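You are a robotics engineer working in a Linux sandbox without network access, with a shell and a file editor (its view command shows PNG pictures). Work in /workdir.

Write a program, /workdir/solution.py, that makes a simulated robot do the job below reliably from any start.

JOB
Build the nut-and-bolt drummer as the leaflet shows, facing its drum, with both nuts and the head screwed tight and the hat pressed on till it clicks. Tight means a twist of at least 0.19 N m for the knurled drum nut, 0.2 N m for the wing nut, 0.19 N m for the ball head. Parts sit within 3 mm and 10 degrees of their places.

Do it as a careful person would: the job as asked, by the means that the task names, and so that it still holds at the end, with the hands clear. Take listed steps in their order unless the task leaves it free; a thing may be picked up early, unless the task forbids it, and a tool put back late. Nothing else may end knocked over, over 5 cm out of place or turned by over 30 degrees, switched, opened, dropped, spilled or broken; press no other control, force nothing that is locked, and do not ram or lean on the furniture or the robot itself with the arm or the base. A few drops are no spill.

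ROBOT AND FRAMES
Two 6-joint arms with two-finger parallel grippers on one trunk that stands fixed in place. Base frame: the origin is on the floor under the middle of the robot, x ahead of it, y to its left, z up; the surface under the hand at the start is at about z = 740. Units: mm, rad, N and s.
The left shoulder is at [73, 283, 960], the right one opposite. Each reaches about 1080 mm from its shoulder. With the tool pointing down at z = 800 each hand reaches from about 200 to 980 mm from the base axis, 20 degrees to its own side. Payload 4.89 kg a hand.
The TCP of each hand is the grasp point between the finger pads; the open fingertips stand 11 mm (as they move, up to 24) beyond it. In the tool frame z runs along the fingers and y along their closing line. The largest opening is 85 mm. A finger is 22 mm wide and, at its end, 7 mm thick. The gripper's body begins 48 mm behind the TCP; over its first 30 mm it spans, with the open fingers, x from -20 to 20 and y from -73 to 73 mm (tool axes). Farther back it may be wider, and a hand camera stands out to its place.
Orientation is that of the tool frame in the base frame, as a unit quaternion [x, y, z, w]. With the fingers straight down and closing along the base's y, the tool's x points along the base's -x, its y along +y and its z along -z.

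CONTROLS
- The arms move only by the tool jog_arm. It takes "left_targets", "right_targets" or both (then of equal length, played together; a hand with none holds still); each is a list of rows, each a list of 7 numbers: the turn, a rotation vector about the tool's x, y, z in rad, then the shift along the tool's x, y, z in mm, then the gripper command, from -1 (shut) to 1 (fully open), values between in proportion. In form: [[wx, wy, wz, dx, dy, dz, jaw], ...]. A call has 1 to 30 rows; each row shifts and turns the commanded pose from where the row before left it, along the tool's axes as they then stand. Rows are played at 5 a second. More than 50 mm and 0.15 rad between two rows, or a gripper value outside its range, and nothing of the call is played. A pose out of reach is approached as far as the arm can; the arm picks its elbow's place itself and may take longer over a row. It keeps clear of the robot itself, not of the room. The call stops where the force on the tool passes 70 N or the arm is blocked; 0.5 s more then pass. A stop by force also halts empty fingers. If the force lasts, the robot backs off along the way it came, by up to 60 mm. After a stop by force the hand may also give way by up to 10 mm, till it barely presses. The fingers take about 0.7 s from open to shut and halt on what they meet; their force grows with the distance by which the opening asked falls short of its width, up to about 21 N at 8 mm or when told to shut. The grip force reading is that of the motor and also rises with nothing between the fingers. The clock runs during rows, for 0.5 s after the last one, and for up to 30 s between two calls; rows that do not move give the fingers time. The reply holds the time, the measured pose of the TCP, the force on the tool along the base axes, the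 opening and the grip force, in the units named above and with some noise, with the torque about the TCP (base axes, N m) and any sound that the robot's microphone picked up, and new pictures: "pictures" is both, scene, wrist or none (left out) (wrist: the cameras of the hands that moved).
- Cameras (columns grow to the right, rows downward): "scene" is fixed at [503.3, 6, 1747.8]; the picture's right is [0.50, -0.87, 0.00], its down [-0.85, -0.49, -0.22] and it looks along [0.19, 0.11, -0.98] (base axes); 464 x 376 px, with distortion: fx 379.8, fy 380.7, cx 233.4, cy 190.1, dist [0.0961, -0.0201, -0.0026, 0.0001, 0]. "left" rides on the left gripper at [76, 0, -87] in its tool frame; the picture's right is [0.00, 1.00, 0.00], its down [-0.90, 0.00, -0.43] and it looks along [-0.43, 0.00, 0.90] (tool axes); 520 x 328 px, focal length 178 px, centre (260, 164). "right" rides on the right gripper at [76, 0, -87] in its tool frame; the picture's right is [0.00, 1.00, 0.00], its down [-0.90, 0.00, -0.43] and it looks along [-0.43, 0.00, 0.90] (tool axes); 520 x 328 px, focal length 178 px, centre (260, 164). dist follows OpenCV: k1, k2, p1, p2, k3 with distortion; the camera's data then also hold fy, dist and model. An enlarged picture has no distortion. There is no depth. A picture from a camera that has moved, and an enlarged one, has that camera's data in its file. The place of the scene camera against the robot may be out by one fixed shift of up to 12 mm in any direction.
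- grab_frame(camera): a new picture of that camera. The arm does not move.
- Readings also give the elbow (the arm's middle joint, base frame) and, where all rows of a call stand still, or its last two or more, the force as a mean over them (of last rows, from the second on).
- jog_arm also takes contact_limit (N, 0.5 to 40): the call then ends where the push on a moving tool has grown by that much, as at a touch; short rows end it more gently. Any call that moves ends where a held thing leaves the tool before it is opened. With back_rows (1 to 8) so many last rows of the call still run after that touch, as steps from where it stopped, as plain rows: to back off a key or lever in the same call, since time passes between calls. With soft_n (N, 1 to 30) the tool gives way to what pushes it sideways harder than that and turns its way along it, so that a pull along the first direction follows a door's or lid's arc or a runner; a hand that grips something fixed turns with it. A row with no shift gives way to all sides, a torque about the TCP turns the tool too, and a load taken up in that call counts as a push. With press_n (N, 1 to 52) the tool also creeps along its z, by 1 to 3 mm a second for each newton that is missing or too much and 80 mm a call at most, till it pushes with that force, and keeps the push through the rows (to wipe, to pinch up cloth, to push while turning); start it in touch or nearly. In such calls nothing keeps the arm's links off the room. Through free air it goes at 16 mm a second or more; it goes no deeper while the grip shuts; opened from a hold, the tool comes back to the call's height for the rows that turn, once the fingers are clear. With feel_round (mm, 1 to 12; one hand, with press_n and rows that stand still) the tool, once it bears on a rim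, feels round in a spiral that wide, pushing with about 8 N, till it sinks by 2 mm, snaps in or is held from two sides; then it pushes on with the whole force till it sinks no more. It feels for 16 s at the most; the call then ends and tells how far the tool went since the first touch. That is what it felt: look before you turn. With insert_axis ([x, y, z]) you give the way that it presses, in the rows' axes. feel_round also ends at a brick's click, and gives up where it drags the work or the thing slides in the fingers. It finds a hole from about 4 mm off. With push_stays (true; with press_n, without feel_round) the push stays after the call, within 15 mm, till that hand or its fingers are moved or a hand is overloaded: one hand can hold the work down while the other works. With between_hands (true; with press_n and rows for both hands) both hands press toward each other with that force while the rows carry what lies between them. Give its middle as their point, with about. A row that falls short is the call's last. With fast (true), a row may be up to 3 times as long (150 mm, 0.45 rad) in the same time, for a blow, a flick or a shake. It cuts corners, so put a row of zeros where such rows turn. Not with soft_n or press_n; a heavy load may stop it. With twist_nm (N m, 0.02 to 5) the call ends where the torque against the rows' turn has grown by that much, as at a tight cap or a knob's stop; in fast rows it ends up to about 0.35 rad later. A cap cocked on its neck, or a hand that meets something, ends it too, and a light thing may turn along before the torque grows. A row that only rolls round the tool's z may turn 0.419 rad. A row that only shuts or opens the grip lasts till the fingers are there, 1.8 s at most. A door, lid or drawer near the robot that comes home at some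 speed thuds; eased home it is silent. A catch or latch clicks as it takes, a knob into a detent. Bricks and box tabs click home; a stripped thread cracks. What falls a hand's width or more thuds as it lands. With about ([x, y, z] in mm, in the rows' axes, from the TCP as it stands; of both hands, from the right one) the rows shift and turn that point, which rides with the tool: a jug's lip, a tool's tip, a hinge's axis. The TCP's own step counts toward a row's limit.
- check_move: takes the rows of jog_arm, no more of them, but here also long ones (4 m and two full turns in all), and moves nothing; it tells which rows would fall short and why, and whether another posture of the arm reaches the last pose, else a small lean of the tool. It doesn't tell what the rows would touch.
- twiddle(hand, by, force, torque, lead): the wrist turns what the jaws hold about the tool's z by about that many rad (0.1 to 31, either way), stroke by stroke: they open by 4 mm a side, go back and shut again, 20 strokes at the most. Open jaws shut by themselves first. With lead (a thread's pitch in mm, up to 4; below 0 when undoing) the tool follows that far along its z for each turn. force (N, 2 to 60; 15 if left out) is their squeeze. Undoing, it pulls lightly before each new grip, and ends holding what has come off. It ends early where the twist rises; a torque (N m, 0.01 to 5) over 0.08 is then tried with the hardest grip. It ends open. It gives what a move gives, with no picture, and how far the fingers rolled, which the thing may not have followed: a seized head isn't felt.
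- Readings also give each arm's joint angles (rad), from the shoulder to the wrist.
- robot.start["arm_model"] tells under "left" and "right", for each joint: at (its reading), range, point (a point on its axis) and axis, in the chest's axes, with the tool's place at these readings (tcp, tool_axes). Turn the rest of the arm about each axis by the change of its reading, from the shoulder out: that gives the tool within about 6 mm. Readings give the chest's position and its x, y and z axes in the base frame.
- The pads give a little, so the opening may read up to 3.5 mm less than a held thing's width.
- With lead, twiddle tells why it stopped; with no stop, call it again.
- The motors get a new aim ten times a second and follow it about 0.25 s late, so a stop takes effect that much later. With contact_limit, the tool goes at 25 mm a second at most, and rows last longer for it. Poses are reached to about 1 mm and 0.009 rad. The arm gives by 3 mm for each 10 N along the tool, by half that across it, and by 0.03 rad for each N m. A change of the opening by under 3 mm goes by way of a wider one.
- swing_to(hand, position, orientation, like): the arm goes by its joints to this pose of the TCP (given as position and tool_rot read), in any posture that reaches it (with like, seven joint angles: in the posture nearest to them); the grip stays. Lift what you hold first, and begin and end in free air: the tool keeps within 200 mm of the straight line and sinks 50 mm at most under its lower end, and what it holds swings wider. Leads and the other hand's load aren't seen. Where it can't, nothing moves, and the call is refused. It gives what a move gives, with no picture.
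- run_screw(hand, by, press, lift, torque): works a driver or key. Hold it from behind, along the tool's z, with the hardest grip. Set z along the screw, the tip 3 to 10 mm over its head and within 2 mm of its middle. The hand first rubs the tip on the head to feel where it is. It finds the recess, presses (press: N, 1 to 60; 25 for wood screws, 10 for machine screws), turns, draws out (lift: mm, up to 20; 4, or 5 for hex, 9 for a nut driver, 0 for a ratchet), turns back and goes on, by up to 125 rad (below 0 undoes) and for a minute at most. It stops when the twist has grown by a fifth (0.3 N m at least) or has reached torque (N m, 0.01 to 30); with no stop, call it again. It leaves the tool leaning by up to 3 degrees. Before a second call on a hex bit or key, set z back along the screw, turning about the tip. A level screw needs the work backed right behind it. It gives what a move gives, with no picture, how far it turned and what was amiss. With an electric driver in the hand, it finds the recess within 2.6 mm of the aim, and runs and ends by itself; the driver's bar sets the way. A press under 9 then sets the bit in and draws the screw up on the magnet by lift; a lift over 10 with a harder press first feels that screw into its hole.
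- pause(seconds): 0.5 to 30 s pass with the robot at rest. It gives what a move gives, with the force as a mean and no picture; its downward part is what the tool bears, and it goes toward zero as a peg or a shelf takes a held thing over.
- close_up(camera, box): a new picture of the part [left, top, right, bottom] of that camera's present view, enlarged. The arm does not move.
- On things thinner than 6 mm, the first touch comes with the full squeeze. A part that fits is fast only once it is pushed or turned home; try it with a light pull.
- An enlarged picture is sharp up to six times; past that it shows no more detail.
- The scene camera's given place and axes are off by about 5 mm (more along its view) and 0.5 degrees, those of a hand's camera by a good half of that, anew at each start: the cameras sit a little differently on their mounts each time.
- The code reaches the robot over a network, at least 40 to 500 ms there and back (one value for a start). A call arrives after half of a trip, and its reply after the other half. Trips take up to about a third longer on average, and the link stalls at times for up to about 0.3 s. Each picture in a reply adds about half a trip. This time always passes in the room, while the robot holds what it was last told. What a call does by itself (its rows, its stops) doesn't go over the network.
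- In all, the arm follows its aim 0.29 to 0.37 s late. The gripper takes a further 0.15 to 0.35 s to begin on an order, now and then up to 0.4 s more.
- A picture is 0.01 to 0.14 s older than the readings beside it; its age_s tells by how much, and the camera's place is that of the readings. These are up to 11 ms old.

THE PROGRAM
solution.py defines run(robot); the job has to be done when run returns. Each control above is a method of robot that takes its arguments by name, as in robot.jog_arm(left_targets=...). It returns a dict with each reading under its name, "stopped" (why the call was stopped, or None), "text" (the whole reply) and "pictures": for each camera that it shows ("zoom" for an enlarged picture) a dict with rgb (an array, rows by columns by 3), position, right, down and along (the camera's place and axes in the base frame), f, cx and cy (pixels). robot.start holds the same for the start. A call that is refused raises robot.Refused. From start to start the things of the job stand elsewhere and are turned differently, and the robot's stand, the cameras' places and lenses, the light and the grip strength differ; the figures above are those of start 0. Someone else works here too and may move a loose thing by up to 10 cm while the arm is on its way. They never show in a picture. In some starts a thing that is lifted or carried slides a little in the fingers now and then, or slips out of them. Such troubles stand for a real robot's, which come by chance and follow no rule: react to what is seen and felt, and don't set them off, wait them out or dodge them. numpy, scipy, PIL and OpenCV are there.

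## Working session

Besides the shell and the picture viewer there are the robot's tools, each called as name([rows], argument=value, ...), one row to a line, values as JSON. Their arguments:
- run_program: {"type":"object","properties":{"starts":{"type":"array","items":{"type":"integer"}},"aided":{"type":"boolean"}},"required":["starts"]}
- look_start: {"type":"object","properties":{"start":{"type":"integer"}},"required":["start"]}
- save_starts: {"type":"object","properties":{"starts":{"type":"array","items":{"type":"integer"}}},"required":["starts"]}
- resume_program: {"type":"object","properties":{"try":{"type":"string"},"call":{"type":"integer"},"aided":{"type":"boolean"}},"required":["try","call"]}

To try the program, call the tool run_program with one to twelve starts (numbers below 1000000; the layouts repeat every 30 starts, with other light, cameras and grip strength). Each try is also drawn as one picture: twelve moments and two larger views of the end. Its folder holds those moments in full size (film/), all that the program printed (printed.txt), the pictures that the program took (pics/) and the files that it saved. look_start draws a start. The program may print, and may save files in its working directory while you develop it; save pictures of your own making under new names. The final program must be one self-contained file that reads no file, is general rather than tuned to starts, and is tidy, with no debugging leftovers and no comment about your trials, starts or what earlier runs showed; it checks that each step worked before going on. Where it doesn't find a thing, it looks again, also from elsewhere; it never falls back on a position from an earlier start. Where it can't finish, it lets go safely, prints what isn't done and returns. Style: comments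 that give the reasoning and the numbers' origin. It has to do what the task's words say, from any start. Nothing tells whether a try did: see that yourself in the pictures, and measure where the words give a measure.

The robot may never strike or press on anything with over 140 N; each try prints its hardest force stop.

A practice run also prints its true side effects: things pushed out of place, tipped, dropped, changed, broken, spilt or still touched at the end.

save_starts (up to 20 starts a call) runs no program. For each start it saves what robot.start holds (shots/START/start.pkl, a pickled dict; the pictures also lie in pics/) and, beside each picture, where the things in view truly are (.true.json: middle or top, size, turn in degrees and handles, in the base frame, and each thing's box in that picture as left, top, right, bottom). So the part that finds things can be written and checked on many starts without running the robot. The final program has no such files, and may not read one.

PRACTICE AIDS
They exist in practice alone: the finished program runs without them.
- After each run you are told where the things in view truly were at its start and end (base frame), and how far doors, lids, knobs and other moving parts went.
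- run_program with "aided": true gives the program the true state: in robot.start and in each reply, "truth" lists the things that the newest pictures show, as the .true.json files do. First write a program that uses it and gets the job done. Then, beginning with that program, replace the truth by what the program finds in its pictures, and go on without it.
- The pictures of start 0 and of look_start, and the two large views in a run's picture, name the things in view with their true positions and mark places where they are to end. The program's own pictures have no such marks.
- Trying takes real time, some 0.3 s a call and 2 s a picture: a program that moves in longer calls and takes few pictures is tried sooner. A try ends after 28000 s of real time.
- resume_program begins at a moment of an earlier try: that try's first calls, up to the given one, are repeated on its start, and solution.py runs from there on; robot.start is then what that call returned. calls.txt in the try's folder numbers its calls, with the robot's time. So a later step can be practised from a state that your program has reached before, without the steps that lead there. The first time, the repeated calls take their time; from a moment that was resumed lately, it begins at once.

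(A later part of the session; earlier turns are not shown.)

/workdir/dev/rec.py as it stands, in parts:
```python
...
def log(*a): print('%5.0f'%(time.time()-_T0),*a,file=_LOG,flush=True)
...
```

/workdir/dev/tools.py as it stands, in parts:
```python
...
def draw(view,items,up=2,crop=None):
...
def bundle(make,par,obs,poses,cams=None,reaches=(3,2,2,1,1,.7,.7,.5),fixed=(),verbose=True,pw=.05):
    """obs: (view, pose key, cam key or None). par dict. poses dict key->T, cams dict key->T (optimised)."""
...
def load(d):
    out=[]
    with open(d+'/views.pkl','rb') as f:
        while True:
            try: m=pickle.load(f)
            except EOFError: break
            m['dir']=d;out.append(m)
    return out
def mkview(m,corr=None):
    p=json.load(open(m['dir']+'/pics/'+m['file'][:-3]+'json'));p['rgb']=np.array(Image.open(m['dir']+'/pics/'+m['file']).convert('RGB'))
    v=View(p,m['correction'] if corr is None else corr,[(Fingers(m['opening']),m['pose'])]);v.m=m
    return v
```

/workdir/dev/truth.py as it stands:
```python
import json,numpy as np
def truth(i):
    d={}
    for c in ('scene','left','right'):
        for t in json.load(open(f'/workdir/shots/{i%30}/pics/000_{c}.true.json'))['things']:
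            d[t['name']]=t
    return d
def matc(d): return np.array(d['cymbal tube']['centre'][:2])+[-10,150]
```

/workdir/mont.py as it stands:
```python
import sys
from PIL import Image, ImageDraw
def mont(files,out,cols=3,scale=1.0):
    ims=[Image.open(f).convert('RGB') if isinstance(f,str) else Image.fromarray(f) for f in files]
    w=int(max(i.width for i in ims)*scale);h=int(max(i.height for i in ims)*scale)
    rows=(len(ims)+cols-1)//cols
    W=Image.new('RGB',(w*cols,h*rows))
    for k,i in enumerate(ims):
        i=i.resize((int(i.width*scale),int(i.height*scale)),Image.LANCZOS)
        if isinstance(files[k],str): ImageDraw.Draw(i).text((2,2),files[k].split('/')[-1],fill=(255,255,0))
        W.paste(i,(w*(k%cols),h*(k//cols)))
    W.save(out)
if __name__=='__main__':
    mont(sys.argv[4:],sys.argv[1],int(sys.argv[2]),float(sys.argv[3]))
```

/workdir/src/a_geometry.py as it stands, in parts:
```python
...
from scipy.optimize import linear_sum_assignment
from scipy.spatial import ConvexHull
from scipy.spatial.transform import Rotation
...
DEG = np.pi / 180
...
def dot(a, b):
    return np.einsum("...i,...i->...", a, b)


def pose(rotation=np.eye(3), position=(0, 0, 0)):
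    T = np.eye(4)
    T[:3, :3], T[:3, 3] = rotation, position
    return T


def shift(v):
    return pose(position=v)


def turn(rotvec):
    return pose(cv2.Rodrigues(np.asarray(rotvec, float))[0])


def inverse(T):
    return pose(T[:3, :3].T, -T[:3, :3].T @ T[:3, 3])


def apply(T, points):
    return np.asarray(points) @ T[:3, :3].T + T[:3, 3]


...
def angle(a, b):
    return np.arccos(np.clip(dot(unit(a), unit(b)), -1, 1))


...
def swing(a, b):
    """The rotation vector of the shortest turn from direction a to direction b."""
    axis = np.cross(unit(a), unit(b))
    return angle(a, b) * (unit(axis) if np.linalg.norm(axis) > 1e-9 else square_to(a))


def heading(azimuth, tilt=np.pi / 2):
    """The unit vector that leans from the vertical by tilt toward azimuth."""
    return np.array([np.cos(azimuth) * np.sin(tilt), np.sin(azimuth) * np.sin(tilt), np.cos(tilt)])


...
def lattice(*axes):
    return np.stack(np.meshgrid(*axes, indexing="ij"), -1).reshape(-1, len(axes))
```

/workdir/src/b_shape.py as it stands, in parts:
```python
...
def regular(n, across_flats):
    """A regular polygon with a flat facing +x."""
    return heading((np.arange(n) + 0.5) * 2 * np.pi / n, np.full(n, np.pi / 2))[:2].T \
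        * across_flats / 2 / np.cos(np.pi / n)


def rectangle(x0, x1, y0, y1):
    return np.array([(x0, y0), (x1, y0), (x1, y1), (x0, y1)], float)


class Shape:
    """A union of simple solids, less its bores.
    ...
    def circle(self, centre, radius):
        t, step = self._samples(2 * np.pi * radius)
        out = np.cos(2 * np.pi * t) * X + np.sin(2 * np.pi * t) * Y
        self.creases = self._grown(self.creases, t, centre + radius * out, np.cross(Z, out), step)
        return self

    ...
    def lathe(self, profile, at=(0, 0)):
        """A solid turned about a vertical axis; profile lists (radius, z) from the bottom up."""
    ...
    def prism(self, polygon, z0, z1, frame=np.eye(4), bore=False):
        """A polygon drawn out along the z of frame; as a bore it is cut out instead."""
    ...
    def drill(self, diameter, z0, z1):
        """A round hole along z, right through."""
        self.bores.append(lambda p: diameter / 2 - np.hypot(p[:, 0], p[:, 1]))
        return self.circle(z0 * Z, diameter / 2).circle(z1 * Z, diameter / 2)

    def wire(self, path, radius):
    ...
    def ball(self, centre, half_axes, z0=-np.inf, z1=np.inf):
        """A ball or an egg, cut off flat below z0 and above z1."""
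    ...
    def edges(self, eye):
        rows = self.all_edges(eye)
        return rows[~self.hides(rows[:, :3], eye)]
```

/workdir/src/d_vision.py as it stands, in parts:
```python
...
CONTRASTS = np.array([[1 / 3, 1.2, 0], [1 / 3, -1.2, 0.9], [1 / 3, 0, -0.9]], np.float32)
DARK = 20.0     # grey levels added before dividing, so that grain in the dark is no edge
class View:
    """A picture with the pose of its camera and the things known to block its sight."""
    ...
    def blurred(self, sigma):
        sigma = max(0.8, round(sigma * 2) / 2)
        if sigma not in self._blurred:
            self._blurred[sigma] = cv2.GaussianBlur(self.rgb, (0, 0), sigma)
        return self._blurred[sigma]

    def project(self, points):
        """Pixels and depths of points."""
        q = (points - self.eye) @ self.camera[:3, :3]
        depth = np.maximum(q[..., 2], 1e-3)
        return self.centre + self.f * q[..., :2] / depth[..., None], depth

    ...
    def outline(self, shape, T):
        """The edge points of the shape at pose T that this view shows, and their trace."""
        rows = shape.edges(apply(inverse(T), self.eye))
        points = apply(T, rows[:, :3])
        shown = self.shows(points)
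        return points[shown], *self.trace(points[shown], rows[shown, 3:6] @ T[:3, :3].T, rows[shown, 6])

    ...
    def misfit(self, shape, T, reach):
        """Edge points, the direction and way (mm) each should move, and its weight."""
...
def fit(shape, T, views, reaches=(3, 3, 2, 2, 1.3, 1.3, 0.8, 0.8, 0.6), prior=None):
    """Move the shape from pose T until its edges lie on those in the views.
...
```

View /tmp/a.png

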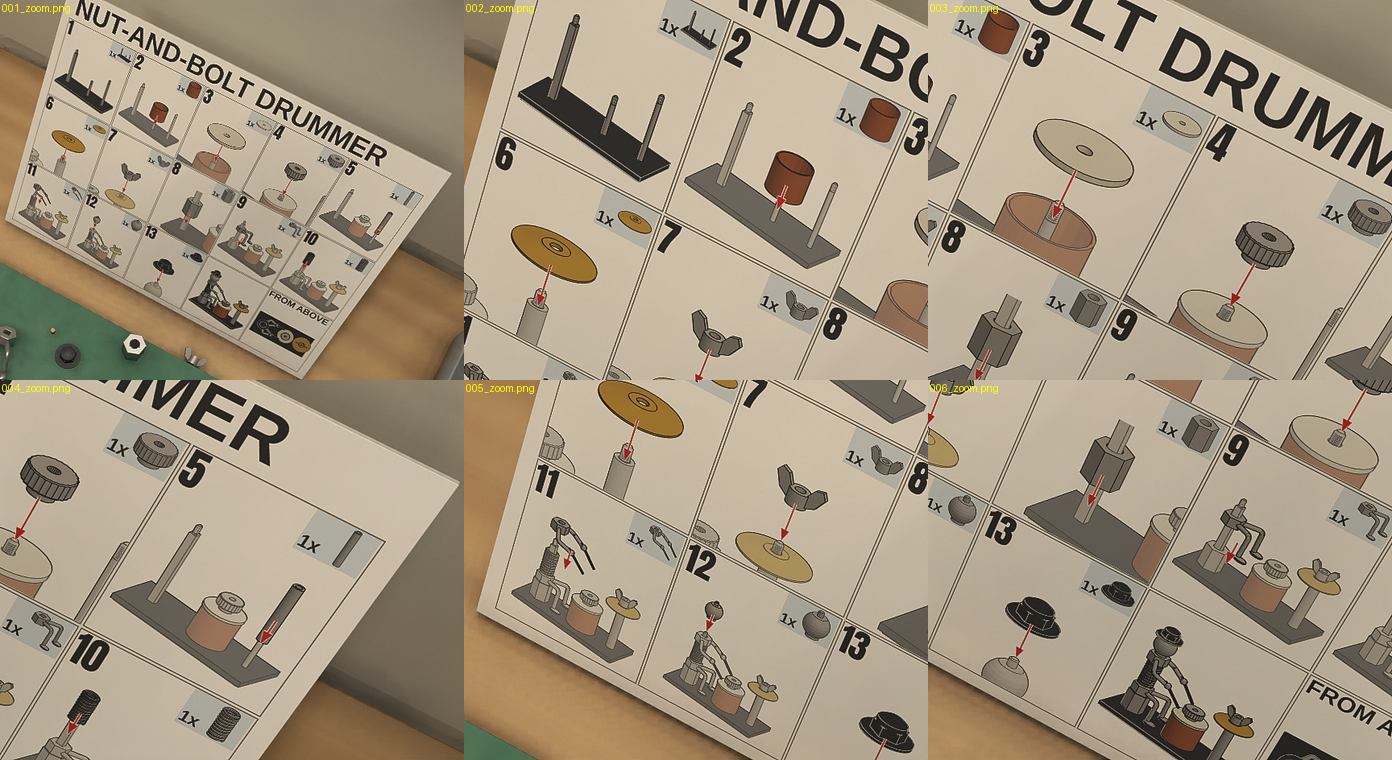

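```bash
cd /workdir && cat > src/c_parts.py <<'EOF'


# ----------------------------------------------------------------------------
# The kit. Sizes were measured by fitting these shapes to close-ups. Each part's
# z runs up its bore from its underside; its x is the way the drummer faces.
# ----------------------------------------------------------------------------

FIGURE, DRUM, CYMBAL = (-55.0, 106.0), (12.0, 54.0), (60.0, 87.0)   # posts: x on the base, height
PLATE, SHOULDER = 8.0, 96.4     # tops of the base plate and of the figure post's square stretch


def base_shape():
    shape = Shape(2.0, 1.0).prism(rectangle(-79.7, 79.7, -35.8, 35.8), 0, 7.6)
    shape.creases[:, 6] *= 0.2      # the plate's edges are rounded, so they are less exact
    shape.prism(regular(4, 7.9) + (FIGURE[0], 0), 7.6, SHOULDER)
    shape.spacing = 1.0
    for (x, top), foot in ((FIGURE, SHOULDER), (DRUM, 7.6), (CYMBAL, 7.6)):
        shape.lathe([(2.95, foot), (2.95, top - 1.76), (2.0, top)], (x, 0))
    return shape


def solid():
    return Shape(1.0, 0.7)


def hub():
    """The hex nut with the square hole that the legs and the arms are fixed to."""
    return solid().prism(regular(6, 21.4), 0, 12.05).prism(regular(4, 8.7), 0, 12.05, bore=True)


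def leg_shape():
    shape = hub()
    for side in np.array([(1, 1, 1), (1, -1, 1)]):
        shape.wire(side * [(8, 4.57, 6.75), (29.78, 15.21, 6.5), (30.22, 17.06, -22)], 2.64)
        shape.ball(side * (34.68, 17.98, -22.89), (7.26, 4.53, 2.95))
    return shape


def arm_shape():
    shape = hub()
    for *limb, hand, tip in ([(3.45, 10, 5.7), (13.8, 25, -1.7), (34.4, 18.8, -8), (55.3, 17.2, -24.3)],
                             [(5, -10, 8.5), (15.3, -23.6, -0.4), (30.7, -19.6, -9.7), (54.2, -17.2, -28.3)]):
        shape.wire([*limb, hand], 2.5).ball(hand, 3.3).wire([hand, tip], 1.2).ball(tip, 1.2)
    return shape


def spring_shape():
    t = np.linspace(0, 1, 109)      # nine coils of twelve straight bits each
    return solid().wire(8.13 * heading(18 * np.pi * t, np.pi / 2 + 0 * t).T + np.outer(1.84 + 34.4 * t, Z), 1.84)


def wing_shape():
    shape = solid().lathe([(6.46, 0), (6.46, 9.84)]).drill(6.5, 0, 9.84)
    wing = np.array([(6, 1.0), (12.69, 6.04), (16.25, 14.05), (13.34, 18.11), (6, 10.7)])
    for side in (1, -1):
        shape.prism(wing * (side, 1), -1.31, 1.31, turn(X * np.pi / 2))
    return shape


def head_shape():
    return solid().lathe([(6, 0), (6, 2.7)]).ball(14.6 * Z, 13.37, 2.7, 25.5).circle(25.5 * Z, 7.7) \
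        .lathe([(2.95, 25.5), (2.95, 30), (2, 31.5)]).circle(0 * Z, 3.2)


def hat_shape():
    return solid().lathe([(15.98, 0), (15.98, 1.53)]).prism(regular(6, 18.18), 1.53, 8.19) \
        .lathe([(9.5, 8.2), (8.69, 11.5), (5, 13.3), (0.5, 14)]).circle(0 * Z, 3.2)


def knurled_shape():
    return solid().lathe([(7, 0), (7, 4.5), (12, 4.5), (12, 13.93)]).drill(6.5, 0, 13.93)


def stool_shape():
    return solid().prism(regular(6, 23.8), 0, 28).drill(11.9, 0, 28)


def drum_shape():
    return solid().lathe([(21, 0), (21, 36), (19.5, 36), (19.5, 2)]).drill(7, 0, 2)


def skin_shape():
    return solid().lathe([(22, 0), (22, 3)]).drill(7, 0, 3)


def tube_shape():
    return solid().lathe([(6, 0), (6, 70)]).drill(7, 0, 70)


def cymbal_shape():
    return solid().lathe([(24, 0), (24, 0.8), (8, 4), (3.6, 5)]).drill(7, 0, 5)
EOF
cat > src/d_z_search.py <<'EOF'


class Stencils:
    """A shape's edges from all sides and at all rolls, to find it in any pose without a guess.

    The stencils are coarse, as they only have to bring the shape within reach of fit().
    """

    TURNS = 30      # steps in a full turn
    HALF = 14       # cells from the shape's middle to its farthest point
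    SLACK = 12      # cells by which the middle may lie off the place that is searched
    SLOPES = 8      # edge directions told apart
    POINTS = 64     # edge points in a stencil

    def __init__(self, shape, fold, distance=290):
        self.shape, self.cell = shape, shape.radius / (self.HALF - 0.6)
        self.step = 2 * np.pi / self.TURNS
        self.counts = np.array([self.TURNS // (fold or self.TURNS), self.TURNS // 2, self.TURNS])
        # Euler angles of the camera in the shape's frame: azimuth, polar angle, roll.
        self.cameras = Rotation.from_euler("ZYZ", (lattice(*map(range, self.counts)) + 0.5) * self.step)
        columns, width = [], 2 * self.HALF + 1
        for rolled in self.cameras.as_matrix().reshape(-1, self.TURNS, 3, 3):
            rows = shape.edges(shape.middle + distance * rolled[0, :, 2])
            length = np.cumsum(rows[:, 6] * np.linalg.norm(rows[:, 3:6] @ rolled[0, :, :2], axis=1))
            rows = rows[np.searchsorted(length, (np.arange(self.POINTS) + 0.5) / self.POINTS * length[-1])]
            points, tangents = (rows[:, :3] - shape.middle) @ rolled, rows[:, 3:6] @ rolled
            cells = np.rint(points[..., :2] / (1 - points[..., 2:] / distance) / self.cell) + self.HALF
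            slope = np.rint(np.arctan2(tangents[..., 1], tangents[..., 0]) / np.pi * self.SLOPES) % self.SLOPES
            columns.append(((slope * width + cells[..., 0]) * width + cells[..., 1]).astype(np.int32))
        columns = np.concatenate(columns).ravel()
        self.matrix = csr_matrix((np.full(len(columns), 1 / self.POINTS, np.float32), columns,
                                  np.arange(0, len(columns) + 1, self.POINTS)),
                                 shape=(len(self.cameras), self.SLOPES * width ** 2))

    def edge_maps(self, view, frame, fine=4):
        """For each edge direction, how clearly such an edge runs near each cell of the frame's plane."""
        n = (2 * (self.HALF + self.SLACK) + 1) * fine
        ticks = (np.arange(n) - (n - 1) / 2) * self.cell / fine
        pixels, depth = view.project(apply(frame, lattice(ticks, ticks, [0])))
        patch = cv2.remap(view.blurred(0.8 * self.cell / fine * view.f / depth.mean()),
                          pixels.reshape(n, n, 2).astype(np.float32), None, cv2.INTER_LINEAR,
                          borderMode=cv2.BORDER_REPLICATE)
        gx, gy = np.gradient(np.log(patch + DARK) @ CONTRASTS, axis=(0, 1))
        strength = dot(gx, gx) + dot(gy, gy)
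        maps = []
        for slope in np.arange(self.SLOPES) * np.pi / self.SLOPES:
            across = gy * np.float32(np.cos(slope)) - gx * np.float32(np.sin(slope))
            clear = (dot(across, across) / (strength + 1e-9)) ** 4 * strength / (strength + 0.05 ** 2)
            clear = cv2.GaussianBlur(cv2.dilate(clear, np.ones((fine + 1,) * 2)), (0, 0), 0.4 * fine)
            maps.append(cv2.resize(clear, (n // fine,) * 2, interpolation=cv2.INTER_AREA))
        # Where edges run every way, as on the spring or in print, any stencil would match.
        return np.array(maps) - 0.7 * np.mean(maps, 0)

    def guesses(self, views, place, count):
        """The likeliest poses near place, as (match, pose), no two of them alike."""
        offsets = lattice(*[np.arange(-self.SLACK, self.SLACK + 1.0)] * 3)
        offsets = offsets[np.linalg.norm(offsets, axis=1) <= self.SLACK]
        frames = [shift(place) @ turn(swing(Z, view.eye - place)) for view in views]
        matches, cells = [], []
        for view, frame in zip(views, frames):
            windows = np.lib.stride_tricks.sliding_window_view(
                self.edge_maps(view, frame), (2 * self.SLACK + 1,) * 2, (1, 2))
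            match = self.matrix @ windows.reshape(self.matrix.shape[1], -1)
            # Each stencil in the first view stands for an orientation, and so for one in this view.
            angles = (self.cameras * Rotation.from_matrix((inverse(frames[0]) @ frame)[:3, :3])).as_euler("ZYZ")
            matches.append(match[np.ravel_multi_index((angles // self.step).astype(int).T, self.counts, "wrap")])
            cells.append((np.rint(offsets @ frame[:3, :2]).astype(int) + self.SLACK) @ (2 * self.SLACK + 1, 1))
        hopeful = np.argsort(-sum(match.max(1) for match in matches))[:300]
        total = sum(match[hopeful][:, cell] for match, cell in zip(matches, cells)) / len(views)
        found = []
        for k in np.argsort(-total.max(1)):
            T = shift(self.cell * offsets[total[k].argmax()]) @ frames[0] \
                @ pose(self.cameras[hopeful[k]].as_matrix().T) @ shift(-self.shape.middle)
            if not any(self.alike(T, other) for _, other in found):
                found.append((total[k].max(), T))
                if len(found) == count:
                    break
        return found

    def alike(self, a, b):
        change = inverse(a) @ b
        period = self.counts[0] * self.step
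        spin = (np.arctan2(change[1, 0], change[0, 0]) + period / 2) % period - period / 2
        return max(angle(change[:3, 2], Z), abs(spin)) < 1.7 * self.step \
            and np.linalg.norm(apply(change, self.shape.middle) - self.shape.middle) < 3 * self.cell
EOF
sed -i 's/^from scipy.spatial import ConvexHull/from scipy.sparse import csr_matrix\nfrom scipy.spatial import ConvexHull/' src/a_geometry.py
cat > dev/sites.py <<'EOF'
from tools import *
NAMES={'copper drum':(drum_shape,0),'long stool nut':(stool_shape,6),'leg piece':(leg_shape,1),'body spring':(spring_shape,0),'arm piece':(arm_shape,1),'knurled drum nut':(knurled_shape,0),'wing nut':(wing_shape,2),'ball head':(head_shape,0),'hat':(hat_shape,6),'cymbal':(cymbal_shape,0),'drum skin':(skin_shape,0),'cymbal tube':(tube_shape,0)}
def sites():
    c6=pickle.load(open('/workdir/dev/cams.pkl','rb'));c7=pickle.load(open('/workdir/dev/cams7.pkl','rb'))
    for s in (1,17):
        D=pickle.load(open(f'/workdir/runs/006_start{s}/pics.pkl','rb'))
        for n in NAMES:
            vs=[View(p,c6[s]) for p in D if p['tag']==n]
            if vs: yield s,n,vs
    for s in (5,6,11,19):
        M=load(f'/workdir/runs/007_start{s}')
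        for n in NAMES:
            vs=[mkview(m,c7[s,m['side']]) for m in M if m['tag']==n]
            if vs: yield s,n,vs
def support(sh,T,vs):
    a=sum(v.misfit(sh,T,.6)[3].sum() for v in vs);b=sum(v.outline(sh,T)[4].sum() for v in vs)
    return a/(b+1e-9),a/len(vs)
EOF
cat > dev/t_search.py <<'EOF'
from sites import *
t=time.time();ST={n:Stencils(f(),k) for n,(f,k) in NAMES.items()};print('stencils',time.time()-t)
rng=np.random.default_rng(0);P={};out=[]
for s,n,vs in sites():
    tr=truth(s)[n];st=ST[n];t=time.time()
    G=st.guesses(vs,np.array(tr['centre'])+rng.normal(0,3,3),5);t1=time.time()-t
    R=[]
    for m,T in G:
        T=fit(st.shape,T,vs);R.append((support(st.shape,T,vs),m,T))
    k=int(np.argmax([r[0][0]*r[0][1] for r in R]));T=R[k][2];P[s,n]=T
    print(s,n[:9],len(vs),'k',k,'m %.2f sup %.2f %3.0f'%(R[k][1],*R[k][0]),'d',(apply(T,st.shape.middle)-tr['centre']).round(1),'tilt %.0f/%d'%(angle(T[:3,2],Z)/DEG,tr['tilt']),'t %.2f %.2f'%(t1,time.time()-t))
pickle.dump(P,open('poses.pkl','wb'))
EOF
cd dev && python3 t_search.py
```

```text
stencils 2.097956657409668
1 long stoo 4 k 1 m 0.48 sup 0.51 108 d [-0.5 -0.1  0.6] tilt 0/0 t 0.14 0.37
1 leg piece 4 k 0 m 0.42 sup 0.49 165 d [ 0.1 -0.3  1.1] tilt 32/33 t 0.59 0.93
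1 body spri 4 k 0 m 0.45 sup 0.36 134 d [-0.6  0.2  1.1] tilt 0/0 t 0.06 0.36
1 arm piece 4 k 0 m 0.43 sup 0.29 118 d [-3.1  1.1  0.7] tilt 26/24 t 0.59 0.98
1 knurled d 4 k 1 m 0.40 sup 0.38  53 d [-0.2  0.   0.5] tilt 2/0 t 0.06 0.22
1 wing nut 4 k 0 m 0.42 sup 0.46  86 d [-0.6 -0.3  0.6] tilt 1/0 t 0.27 0.45
1 ball head 4 k 1 m 0.35 sup 0.52  84 d [-0.4 -0.   0.4] tilt 0/0 t 0.07 0.25
1 hat 4 k 0 m 0.50 sup 0.58 186 d [-0.2  0.   1.1] tilt 0/0 t 0.14 0.35
17 long stoo 4 k 0 m 0.39 sup 0.45  94 d [-0.9 -0.1  0.6] tilt 90/90 t 0.12 0.32
17 leg piece 4 k 0 m 0.42 sup 0.49 167 d [-0.4 -0.2  1. ] tilt 32/33 t 0.60 0.94
17 body spri 4 k 0 m 0.40 sup 0.36 124 d [-0.5  0.2  1.1] tilt 84/90 t 0.07 0.39
17 arm piece 4 k 0 m 0.43 sup 0.28 113 d [-1.   0.  -1.3] tilt 20/24 t 0.49 0.86
17 knurled d 4 k 3 m 0.32 sup 0.36  52 d [ 0.1 -0.3  0.2] tilt 3/0 t 0.06 0.23
17 wing nut 4 k 1 m 0.34 sup 0.46  82 d [-0.5 -0.4  1. ] tilt 0/0 t 0.27 0.45
17 hat 4 k 0 m 0.51 sup 0.57 184 d [-0.1  0.   0.9] tilt 1/0 t 0.13 0.34
5 copper dr 3 k 0 m 0.53 sup 0.52 235 d [ 0.7  0.4 -0.5] tilt 18/19 t 0.05 0.53
5 long stoo 3 k 0 m 0.46 sup 0.39  84 d [0.3 0.3 1.3] tilt 1/0 t 0.10 0.43
5 leg piece 3 k 0 m 0.38 sup 0.33 117 d [-0.3  0.3  2.4] tilt 33/33 t 0.43 0.95
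5 body spri 3 k 4 m 0.37 sup 0.22 126 d [-0.7 -5.3 10.9] tilt 147/0 t 0.05 0.58
5 arm piece 3 k 2 m 0.38 sup 0.20  95 d [-0.6 -0.8  5.3] tilt 110/4 t 0.43 1.04
5 knurled d 3 k 3 m 0.25 sup 0.21  35 d [ 1.  -1.4 -2.2] tilt 99/90 t 0.05 0.32
5 wing nut 3 k 0 m 0.37 sup 0.40  75 d [0.5 0.  1.6] tilt 1/0 t 0.20 0.50
5 ball head 3 k 0 m 0.44 sup 0.43  75 d [0.1 0.4 1.1] tilt 0/0 t 0.05 0.31
5 hat 3 k 0 m 0.53 sup 0.52 201 d [0.8 0.6 0.6] tilt 0/0 t 0.10 0.49
5 cymbal 3 k 0 m 0.62 sup 0.51 171 d [0.9 0.6 0.6] tilt 0/0 t 0.05 0.45
5 drum skin 3 k 3 m 0.50 sup 0.54 158 d [0.7 0.2 0.2] tilt 0/0 t 0.05 0.38
5 cymbal tu 3 k 1 m 0.40 sup 0.58  91 d [ 1.   0.3 -0.4] tilt 0/0 t 0.05 0.33
6 copper dr 3 k 0 m 0.58 sup 0.53 253 d [-0.2  0.1  0.9] tilt 0/0 t 0.06 0.51
6 long stoo 3 k 4 m 0.29 sup 0.48 107 d [-0.1  0.2  1.3] tilt 0/0 t 0.10 0.46
6 leg piece 3 k 0 m 0.37 sup 0.46 178 d [-0.6  0.5  1.2] tilt 19/19 t 0.52 1.06
6 body spri 3 k 0 m 0.43 sup 0.27 126 d [-0.  -0.   7.1] tilt 4/0 t 0.05 0.59
6 arm piece 3 k 0 m 0.44 sup 0.31 157 d [-0.1  0.8  0. ] tilt 23/25 t 0.37 0.96
6 knurled d 3 k 0 m 0.53 sup 0.41  62 d [-0.2  0.4  1.7] tilt 2/0 t 0.05 0.28
6 wing nut 3 k 0 m 0.40 sup 0.52 111 d [-0.1  0.1  1.7] tilt 0/0 t 0.24 0.58
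6 ball head 3 k 1 m 0.36 sup 0.31  51 d [-0.5  1.3 -0.6] tilt 122/130 t 0.05 0.32
6 hat 3 k 2 m 0.49 sup 0.42 145 d [-0.2  1.3  0.3] tilt 1/0 t 0.10 0.43
6 cymbal 3 k 1 m 0.61 sup 0.48 165 d [-0.   1.1  0.6] tilt 0/0 t 0.05 0.42
6 drum skin 3 k 1 m 0.53 sup 0.49 125 d [-0.1  0.4  0.4] tilt 179/0 t 0.05 0.34
6 cymbal tu 3 k 0 m 0.38 sup 0.37  57 d [-0.7  1.3 -0.5] tilt 179/0 t 0.05 0.32
11 leg piece 3 k 0 m 0.36 sup 0.26  90 d [0.2 0.1 0.6] tilt 41/42 t 0.44 0.99
11 body spri 3 k 0 m 0.41 sup 0.23 107 d [ 0.7 -0.7  7. ] tilt 175/0 t 0.05 0.60
11 arm piece 3 k 1 m 0.40 sup 0.25 120 d [-0.7  2.3  3.7] tilt 143/25 t 0.38 1.00
11 knurled d 3 k 4 m 0.39 sup 0.41  62 d [-0.1  0.3  0.8] tilt 2/0 t 0.05 0.29
11 wing nut 3 k 0 m 0.42 sup 0.41  81 d [0.  0.2 1.4] tilt 1/0 t 0.23 0.53
11 ball head 3 k 0 m 0.31 sup 0.25  40 d [0.7 0.2 0.9] tilt 75/82 t 0.06 0.33
11 hat 3 k 1 m 0.52 sup 0.43 177 d [-0.5  0.5  1.9] tilt 0/0 t 0.10 0.50
19 copper dr 3 k 0 m 0.39 sup 0.45 137 d [ 0.3 -1.3 -1.1] tilt 19/19 t 0.05 0.41
19 long stoo 3 k 1 m 0.43 sup 0.36  84 d [ 0.3 -0.8 -1.2] tilt 91/90 t 0.09 0.43
19 leg piece 3 k 0 m 0.31 sup 0.33 114 d [-0.2 -0.5  1.2] tilt 46/46 t 0.45 0.93
19 body spri 3 k 1 m 0.45 sup 0.40 179 d [-0.8 -0.   1.5] tilt 124/59 t 0.05 0.64
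19 arm piece 3 k 0 m 0.46 sup 0.29 133 d [-1.  -1.6 -0.4] tilt 18/24 t 0.41 1.04
19 knurled d 3 k 0 m 0.51 sup 0.48  70 d [ 0.2 -0.1  1.1] tilt 2/0 t 0.05 0.29
19 wing nut 3 k 0 m 0.41 sup 0.43  91 d [ 0.  -0.2  1.7] tilt 2/0 t 0.25 0.58
19 ball head 3 k 0 m 0.48 sup 0.47  84 d [ 0.1 -0.2  0.9] tilt 0/0 t 0.05 0.30
19 hat 3 k 1 m 0.50 sup 0.49 185 d [0.2 0.1 1.6] tilt 0/0 t 0.09 0.46
19 cymbal 3 k 0 m 0.59 sup 0.59 192 d [ 0.6 -0.4  0.5] tilt 0/0 t 0.05 0.42
19 drum skin 3 k 0 m 0.64 sup 0.57 162 d [ 0.7 -1.1 -0.1] tilt 0/0 t 0.05 0.37
19 cymbal tu 3 k 1 m 0.34 sup 0.53  85 d [ 0.3 -0.7 -0.4] tilt 180/0 t 0.05 0.32
```

```bash
cd /workdir/dev && cat > v1.py <<'EOF'
from sites import *
P=pickle.load(open('poses.pkl','rb'))
want=eval(sys.argv[1]);out=[]
for s,n,vs in sites():
    if (s,n.split()[0]) in want:
        sh=NAMES[n][0]()
        for v in vs[:3]:
            sc=v.project(apply(P[s,n],sh.middle)[None])[1][0]/v.f
            up=400/(2.3*sh.radius/sc)
            out.append(draw(v,[(sh,P[s,n])],up=up,crop=400))
mont(out,'/tmp/a.png',int(sys.argv[2]) if len(sys.argv)>2 else 3,float(sys.argv[3]) if len(sys.argv)>3 else 1)
EOF
python3 v1.py "[(6,'arm'),(5,'knurled'),(6,'ball'),(11,'ball')]" 4
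```

```text
(no output)
```

View /tmp/a.png

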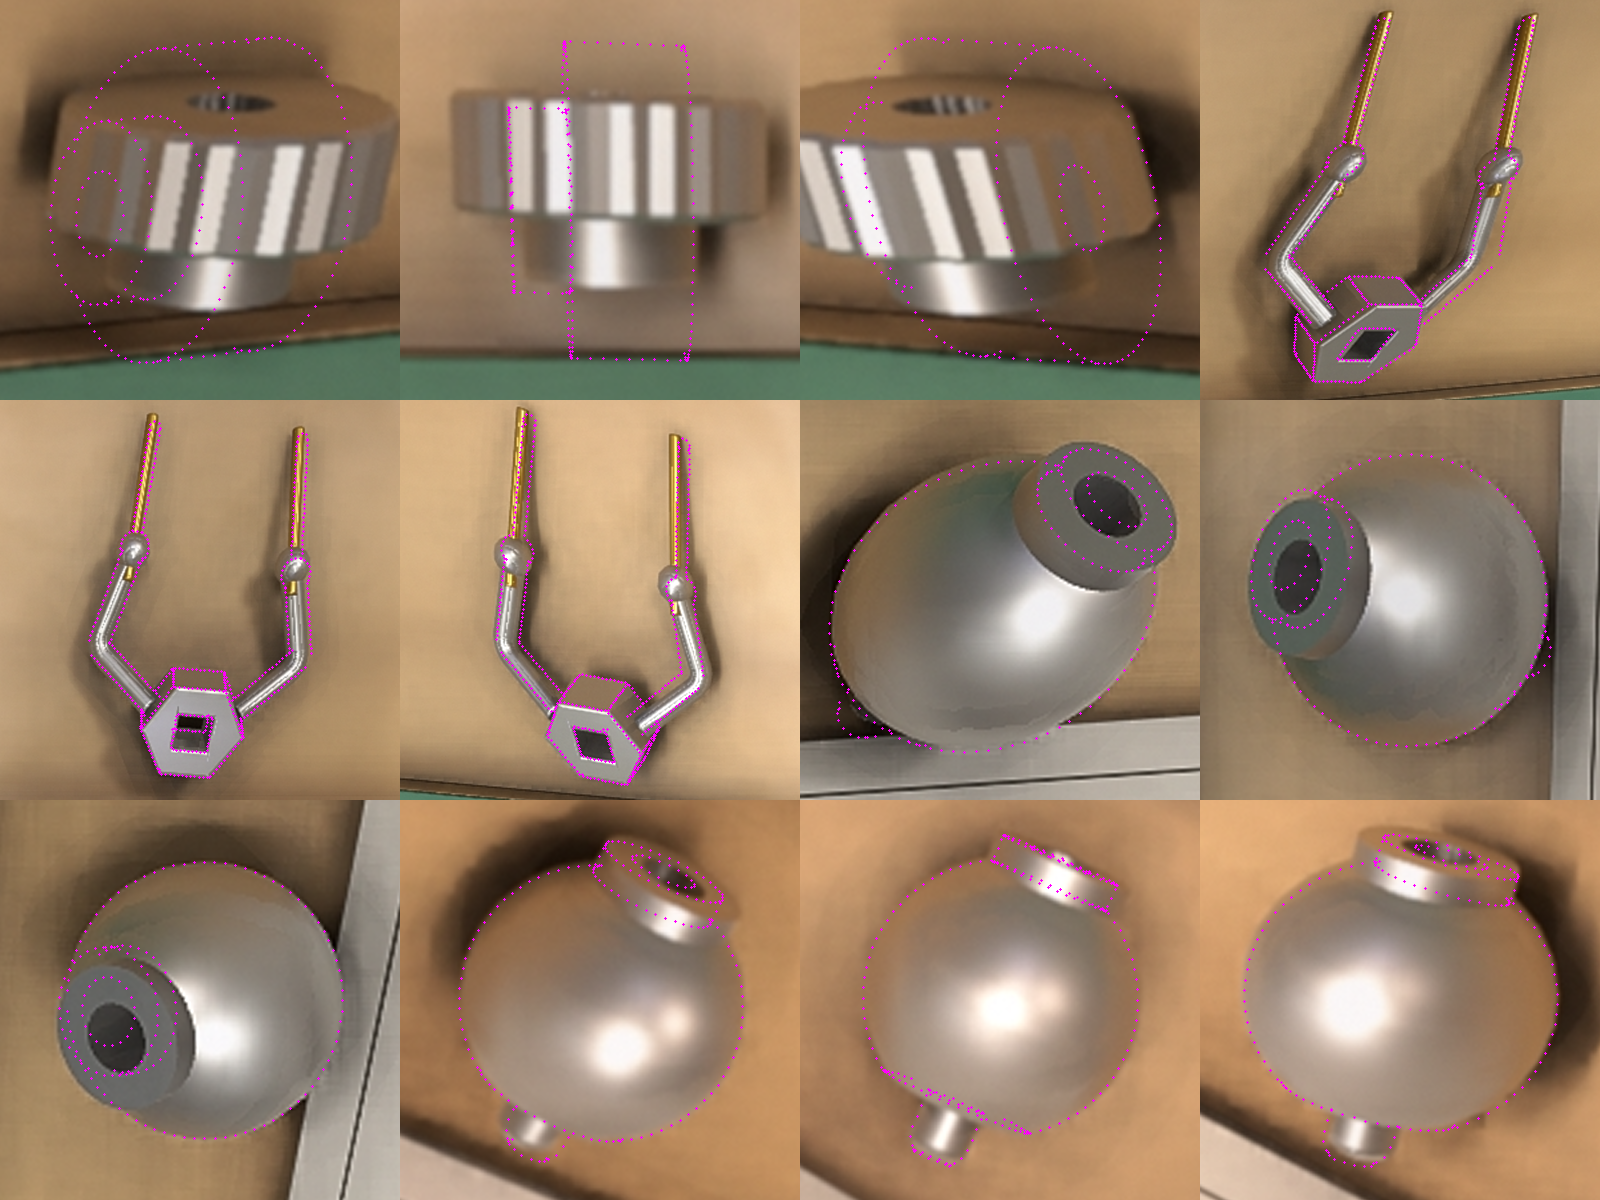

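```bash
cd /workdir/dev && cat > m2.py <<'EOF'
from sites import *
P=pickle.load(open('poses.pkl','rb'));SI=list(sites())
vs=[x[2] for x in SI if x[:2]==(6,'arm piece')][0];T=P[6,'arm piece'];sh=arm_shape()
def src(v,uv):
    sc=v.project(apply(T,sh.middle)[None])[1][0]/v.f;up=400/(2.3*sh.radius/sc);px=v.outline(sh,T)[1];c=(px.min(0)+px.max(0))/2*up
    return (np.array(uv)%400-199.5+c.astype(int)+1)/up-.5
K=dict(le=[(1283,253),(100,640),(508,643)],lh=[(1347,163),(133,549),(512,553)],lt=[(1386,13),(152,415),(521,408)],re=[(1470,263),(297,663),(697,680)],rh=[(1500,165),(293,566),(675,583)],rt=[(1530,15),(298,428),(674,434)])
ap={}
for k in K:
    p=apply(inverse(T),tri(vs,[src(v,u) for v,u in zip(vs,K[k])]));print(k,p)
    for c,x in zip('xyz',p): ap[k+c]=x
def arm(af,h,sq,r,rb,rs,sx,sz,**k):
    s=solid().prism(regular(6,af),0,h).prism(regular(4,sq),0,h,bore=True)
    for g,n in((1,'l'),(-1,'r')):
        Q=lambda t:np.array([k[n+t+c] for c in 'xyz'])
        s.wire([(sx,g*10,sz),Q('e'),Q('h')],r).ball(Q('h'),rb).wire([Q('h'),Q('t')],rs)
    return s
def head(R,zc,zt,rp,h,rt,ch,rn,rh):
    zn=zc-(R*R-rn*rn)**.5
    return solid().lathe([(rn,0),(rn,zn)]).ball((0,0,zc),R,zn,zt).circle(zt*Z,(R*R-(zt-zc)**2)**.5).circle(0*Z,rh).lathe([(rp,zt),(rp,h-ch),(rt,h)])
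def knurl(R,Ri,rb,hb,h,d):
    a=np.arange(40)*np.pi/20;r=np.where(np.arange(40)%2,Ri,R)
    return solid().lathe([(rb,0),(rb,hb)]).prism(np.c_[r*np.cos(a),r*np.sin(a)],hb,h).drill(d,0,h)
def drum(R,Ri,h,t,d): return solid().lathe([(R,0),(R,h),(Ri,h),(Ri,t)]).drill(d,0,t)
def skin(R,h,d): return solid().lathe([(R,0),(R,h)]).drill(d,0,h)
def cym(R,t,r1,h1,h,d): return solid().lathe([(R,0),(R,t),(r1,h1),(5,h)]).drill(d,0,h)
M={'arm piece':(arm,dict(af=21.4,h=12.05,sq=8.7,r=2.4,rb=3.5,rs=1.2,sx=2,sz=7,**ap),[],[1,17,6,19]),
'ball head':(head,dict(R=13.4,zc=14.6,zt=25.5,rp=3,h=31.5,rt=2,ch=1.,rn=6.5,rh=3.2),[],[1,5,6,11,19]),
'knurled drum nut':(knurl,dict(R=12.3,Ri=11.7,rb=7,hb=5,h=14,d=6.5),[],[1,17,5,6,11,19]),
'copper drum':(drum,dict(R=21,Ri=19.5,h=36,t=2,d=7),[],[5,6,19]),
'drum skin':(skin,dict(R=22,h=3,d=7),[],[5,6,19]),
'cymbal tube':(skin,dict(R=6,h=70,d=7),[],[5,6,19]),
'cymbal':(cym,dict(R=24,t=.8,r1=8,h1=3.5,h=5,d=7),['r1','h1'],[5,6,19])}
T=P[5,'knurled drum nut'];c=apply(T,(0,0,7));print(T[:3,2])
out=[]
for n,(mk,par,fx,ss) in M.items():
    print(n);poses={s:P[s,n] for s in ss};obs=[(v,s,None) for s,m,vs in SI if m==n and s in ss for v in vs]
    if 'knurl' in n:
        sh=mk(**par);vs=[o[0] for o in obs if o[1]==5];G=Stencils(sh,0).guesses(vs,c,3);print([(g[0],g[1][:3,2]) for g in G]);poses[5]=fit(sh,G[0][1],vs,(1.5,1,1,.7))
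    if 'arm' in n:
        for s in ss: poses[s]=fit(mk(**par),poses[s],[o[0] for o in obs if o[1]==s])
    bundle(mk,par,obs,poses,reaches=(1.5,1,1,1,.7,.7,.7,.5,.5,.5),fixed=fx,pw=.5)
    sh=mk(**par);print('  size',np.ptp(sh.skin,axis=0),[(apply(poses[s],sh.middle)-truth(s)[n]['centre']).round(1) for s in poses])
    for o in [o for o in obs if o[1]==(5 if 'knurl' in n else 6)][:2]:
        v=o[0];sc=v.project(apply(poses[o[1]],sh.middle)[None])[1][0]/v.f
        out.append(draw(v,[(sh,poses[o[1]])],up=340/(2.3*sh.radius/sc),crop=340))
mont(out,'/tmp/a.png',5,1)
EOF
python3 m2.py | grep -v pose
```

```text
le [15.22 24.25 -1.1 ]
lh [34.45 19.03 -6.09]
lt [ 57.69  18.12 -23.86]
re [ 12.97 -23.41  -2.96]
rh [ 32.54 -18.65  -9.64]
rt [ 56.42 -15.73 -27.19]
[ 0.03  0.99 -0.16]
arm piece
rms 0.192 w 1905 {'af': 21.24, 'h': 12.14, 'sq': 8.74, 'r': 2.26, 'rb': 3.81, 'rs': 0.98, 'sx': 1.92, 'sz': 6.88, 'lex': np.float64(13.94), 'ley': np.float64(24.24), 'lez': np.float64(-2.85), 'lhx': np.float64(32.83), 'lhy': np.float64(19.21), 'lhz': np.float64(-8.23), 'ltx': np.float64(55.96), 'lty': np.float64(17.67), 'ltz': np.float64(-26.08), 'rex': np.float64(12.12), 'rey': np.float64(-23.75), 'rez': np.float64(-3.16), 'rhx': np.float64(31.57), 'rhy': np.float64(-18.96), 'rhz': np.float64(-10.96), 'rtx': np.float64(55.05), 'rty': np.float64(-16.14), 'rtz': np.float64(-29.07)}
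  size [67.2 52.5 42. ] [array([-1.5,  0.7,  0.6]), array([ 0.1, -0.2, -0.3]), array([-0.7,  0.5,  1.1]), array([ 0.5, -0.6,  0.9])]
ball head
rms 0.124 w 1137 {'R': 13.43, 'zc': 14.55, 'zt': 25.51, 'rp': 2.94, 'h': 31.38, 'rt': 1.99, 'ch': 0.57, 'rn': 6.91, 'rh': 2.94}
  size [26.6 26.6 31.5] [array([-0.4,  0.1,  0.4]), array([0.1, 0.4, 1.2]), array([-0.5,  1.3, -0.7]), array([0.4, 0.2, 1. ]), array([ 0.1, -0.2,  0.9])]
knurled drum nut
[(np.float32(0.34404743), array([-1.  ,  0.06, -0.02])), (np.float32(0.326995), array([-0.97,  0.15, -0.2 ])), (np.float32(0.32241663), array([ 1.  , -0.06,  0.02]))]
rms 0.170 w 1612 {'R': 11.99, 'Ri': 11.79, 'rb': 7.13, 'hb': 5.12, 'h': 13.89, 'd': 6.43}
  size [23.8 23.8 14. ] [array([-0.4,  0.1,  0.5]), array([ 0.1, -0.3,  0.3]), array([ 0.3, -0.1, -1.5]), array([-0.2,  0.5,  1.7]), array([-0.1,  0.3,  0.7]), array([ 0.3, -0.1,  1. ])]
copper drum
rms 0.106 w 2111 {'R': 20.96, 'Ri': 19.29, 'h': 35.89, 't': 2.97, 'd': 7.02}
  size [42.  42.  35.7] [array([ 0.8,  0.3, -0.4]), array([-0.2,  0. ,  1. ]), array([ 0.6, -1.2, -0.9])]
drum skin
rms 0.136 w 1321 {'R': 22.05, 'h': 2.81, 'd': 7.11}
  size [44.1 44.1  2.8] [array([0.7, 0.3, 0.3]), array([-0. ,  0.5,  0.3]), array([ 0.7, -1. ,  0.1])]
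cymbal tube
rms 0.165 w 600 {'R': 5.96, 'h': 70.31, 'd': 6.98}
  size [11.9 11.9 70. ] [array([ 1. ,  0.1, -0.6]), array([-0.8,  1.3, -0.5]), array([ 0.3, -0.7, -0.4])]
cymbal
rms 0.135 w 1635 {'R': 23.99, 't': -0.0, 'r1': 8, 'h1': 3.5, 'h': 3.93, 'd': 7.0}
  size [47.6 47.6  3.5] [array([0.9, 0.5, 0.4]), array([-0. ,  1.1,  0.5]), array([ 0.7, -0.5,  0.4])]
```

View /tmp/a.png

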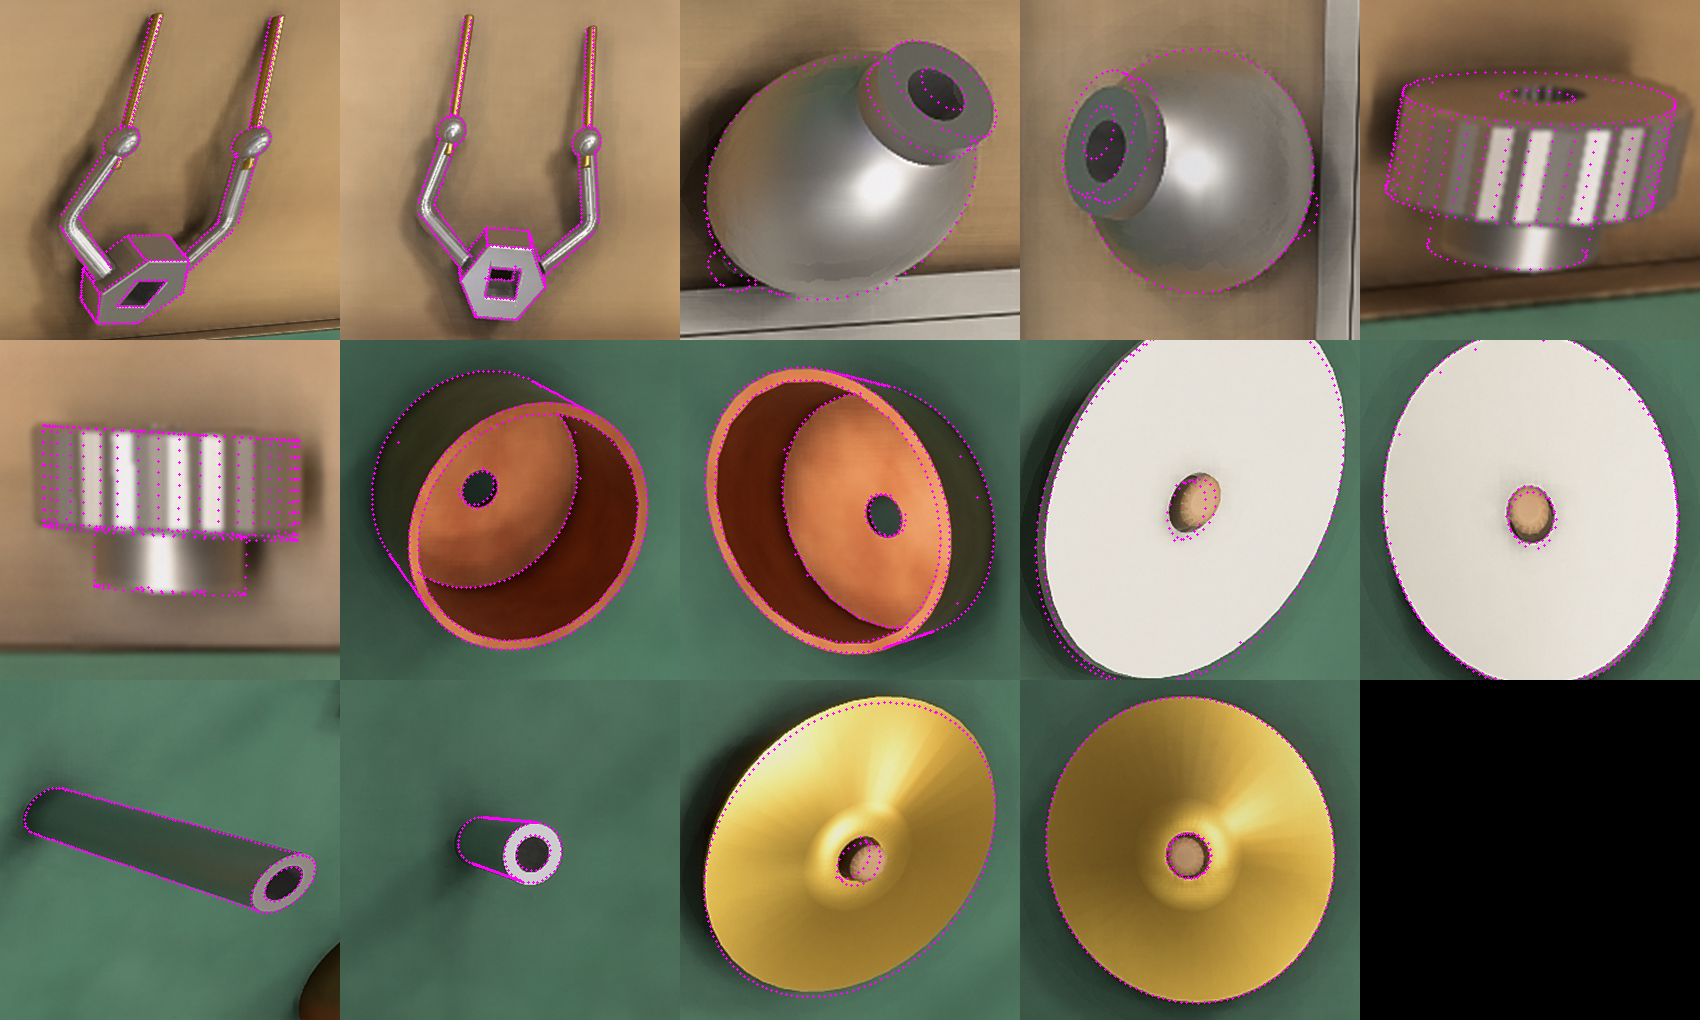

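```bash
cd /workdir/dev && python3 -c "
import cv2,numpy as np
im=cv2.imread('../runs/003_start0/pics/022_zoom.png');g=im[...,0].astype(np.float32)
g=cv2.resize(g,None,fx=4,fy=4,interpolation=cv2.INTER_CUBIC)
m=(g>150).astype(np.uint8);c=max(cv2.findContours(m,0,1)[0],key=cv2.contourArea)[:,0]
(x,y),(a,b),t=cv2.fitEllipse(c);d=c-(x,y);an=np.arctan2(d[:,1],d[:,0]);r=np.hypot(*d.T);o=np.argsort(an)
R=np.interp(np.linspace(-np.pi,np.pi,720,endpoint=False),an[o],r[o]);F=abs(np.fft.rfft(R))/360/R.mean()*12
print([(k,round(F[k],3)) for k in np.argsort(-F)[:6]])
"
cat > m3.py <<'EOF'
from sites import *
c7=pickle.load(open('cams7.pkl','rb'));out=[]
for s in (6,19):
    M=load(f'/workdir/runs/007_start{s}');print(matc(truth(s)))
    print([t for t in pickle.load(open(f'/workdir/runs/007_start{s}/truth.pkl','rb'))[1] if 'leaf' in t['name'] or 'basket' in t['name']])
    if s==6: out+=[mkview(m).rgb.astype(np.uint8) for m in M if m['tag'].startswith(('over','tile'))]
mont(out[:20],'/tmp/a.png',4,.8)
EOF
python3 m3.py
```

```text
[(np.int64(0), np.float64(24.0)), (np.int64(2), np.float64(0.742)), (np.int64(3), np.float64(0.566)), (np.int64(4), np.float64(0.447)), (np.int64(5), np.float64(0.347)), (np.int64(6), np.float64(0.244))]
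[740.  30.]
[]
[690.  30.]
[]
```

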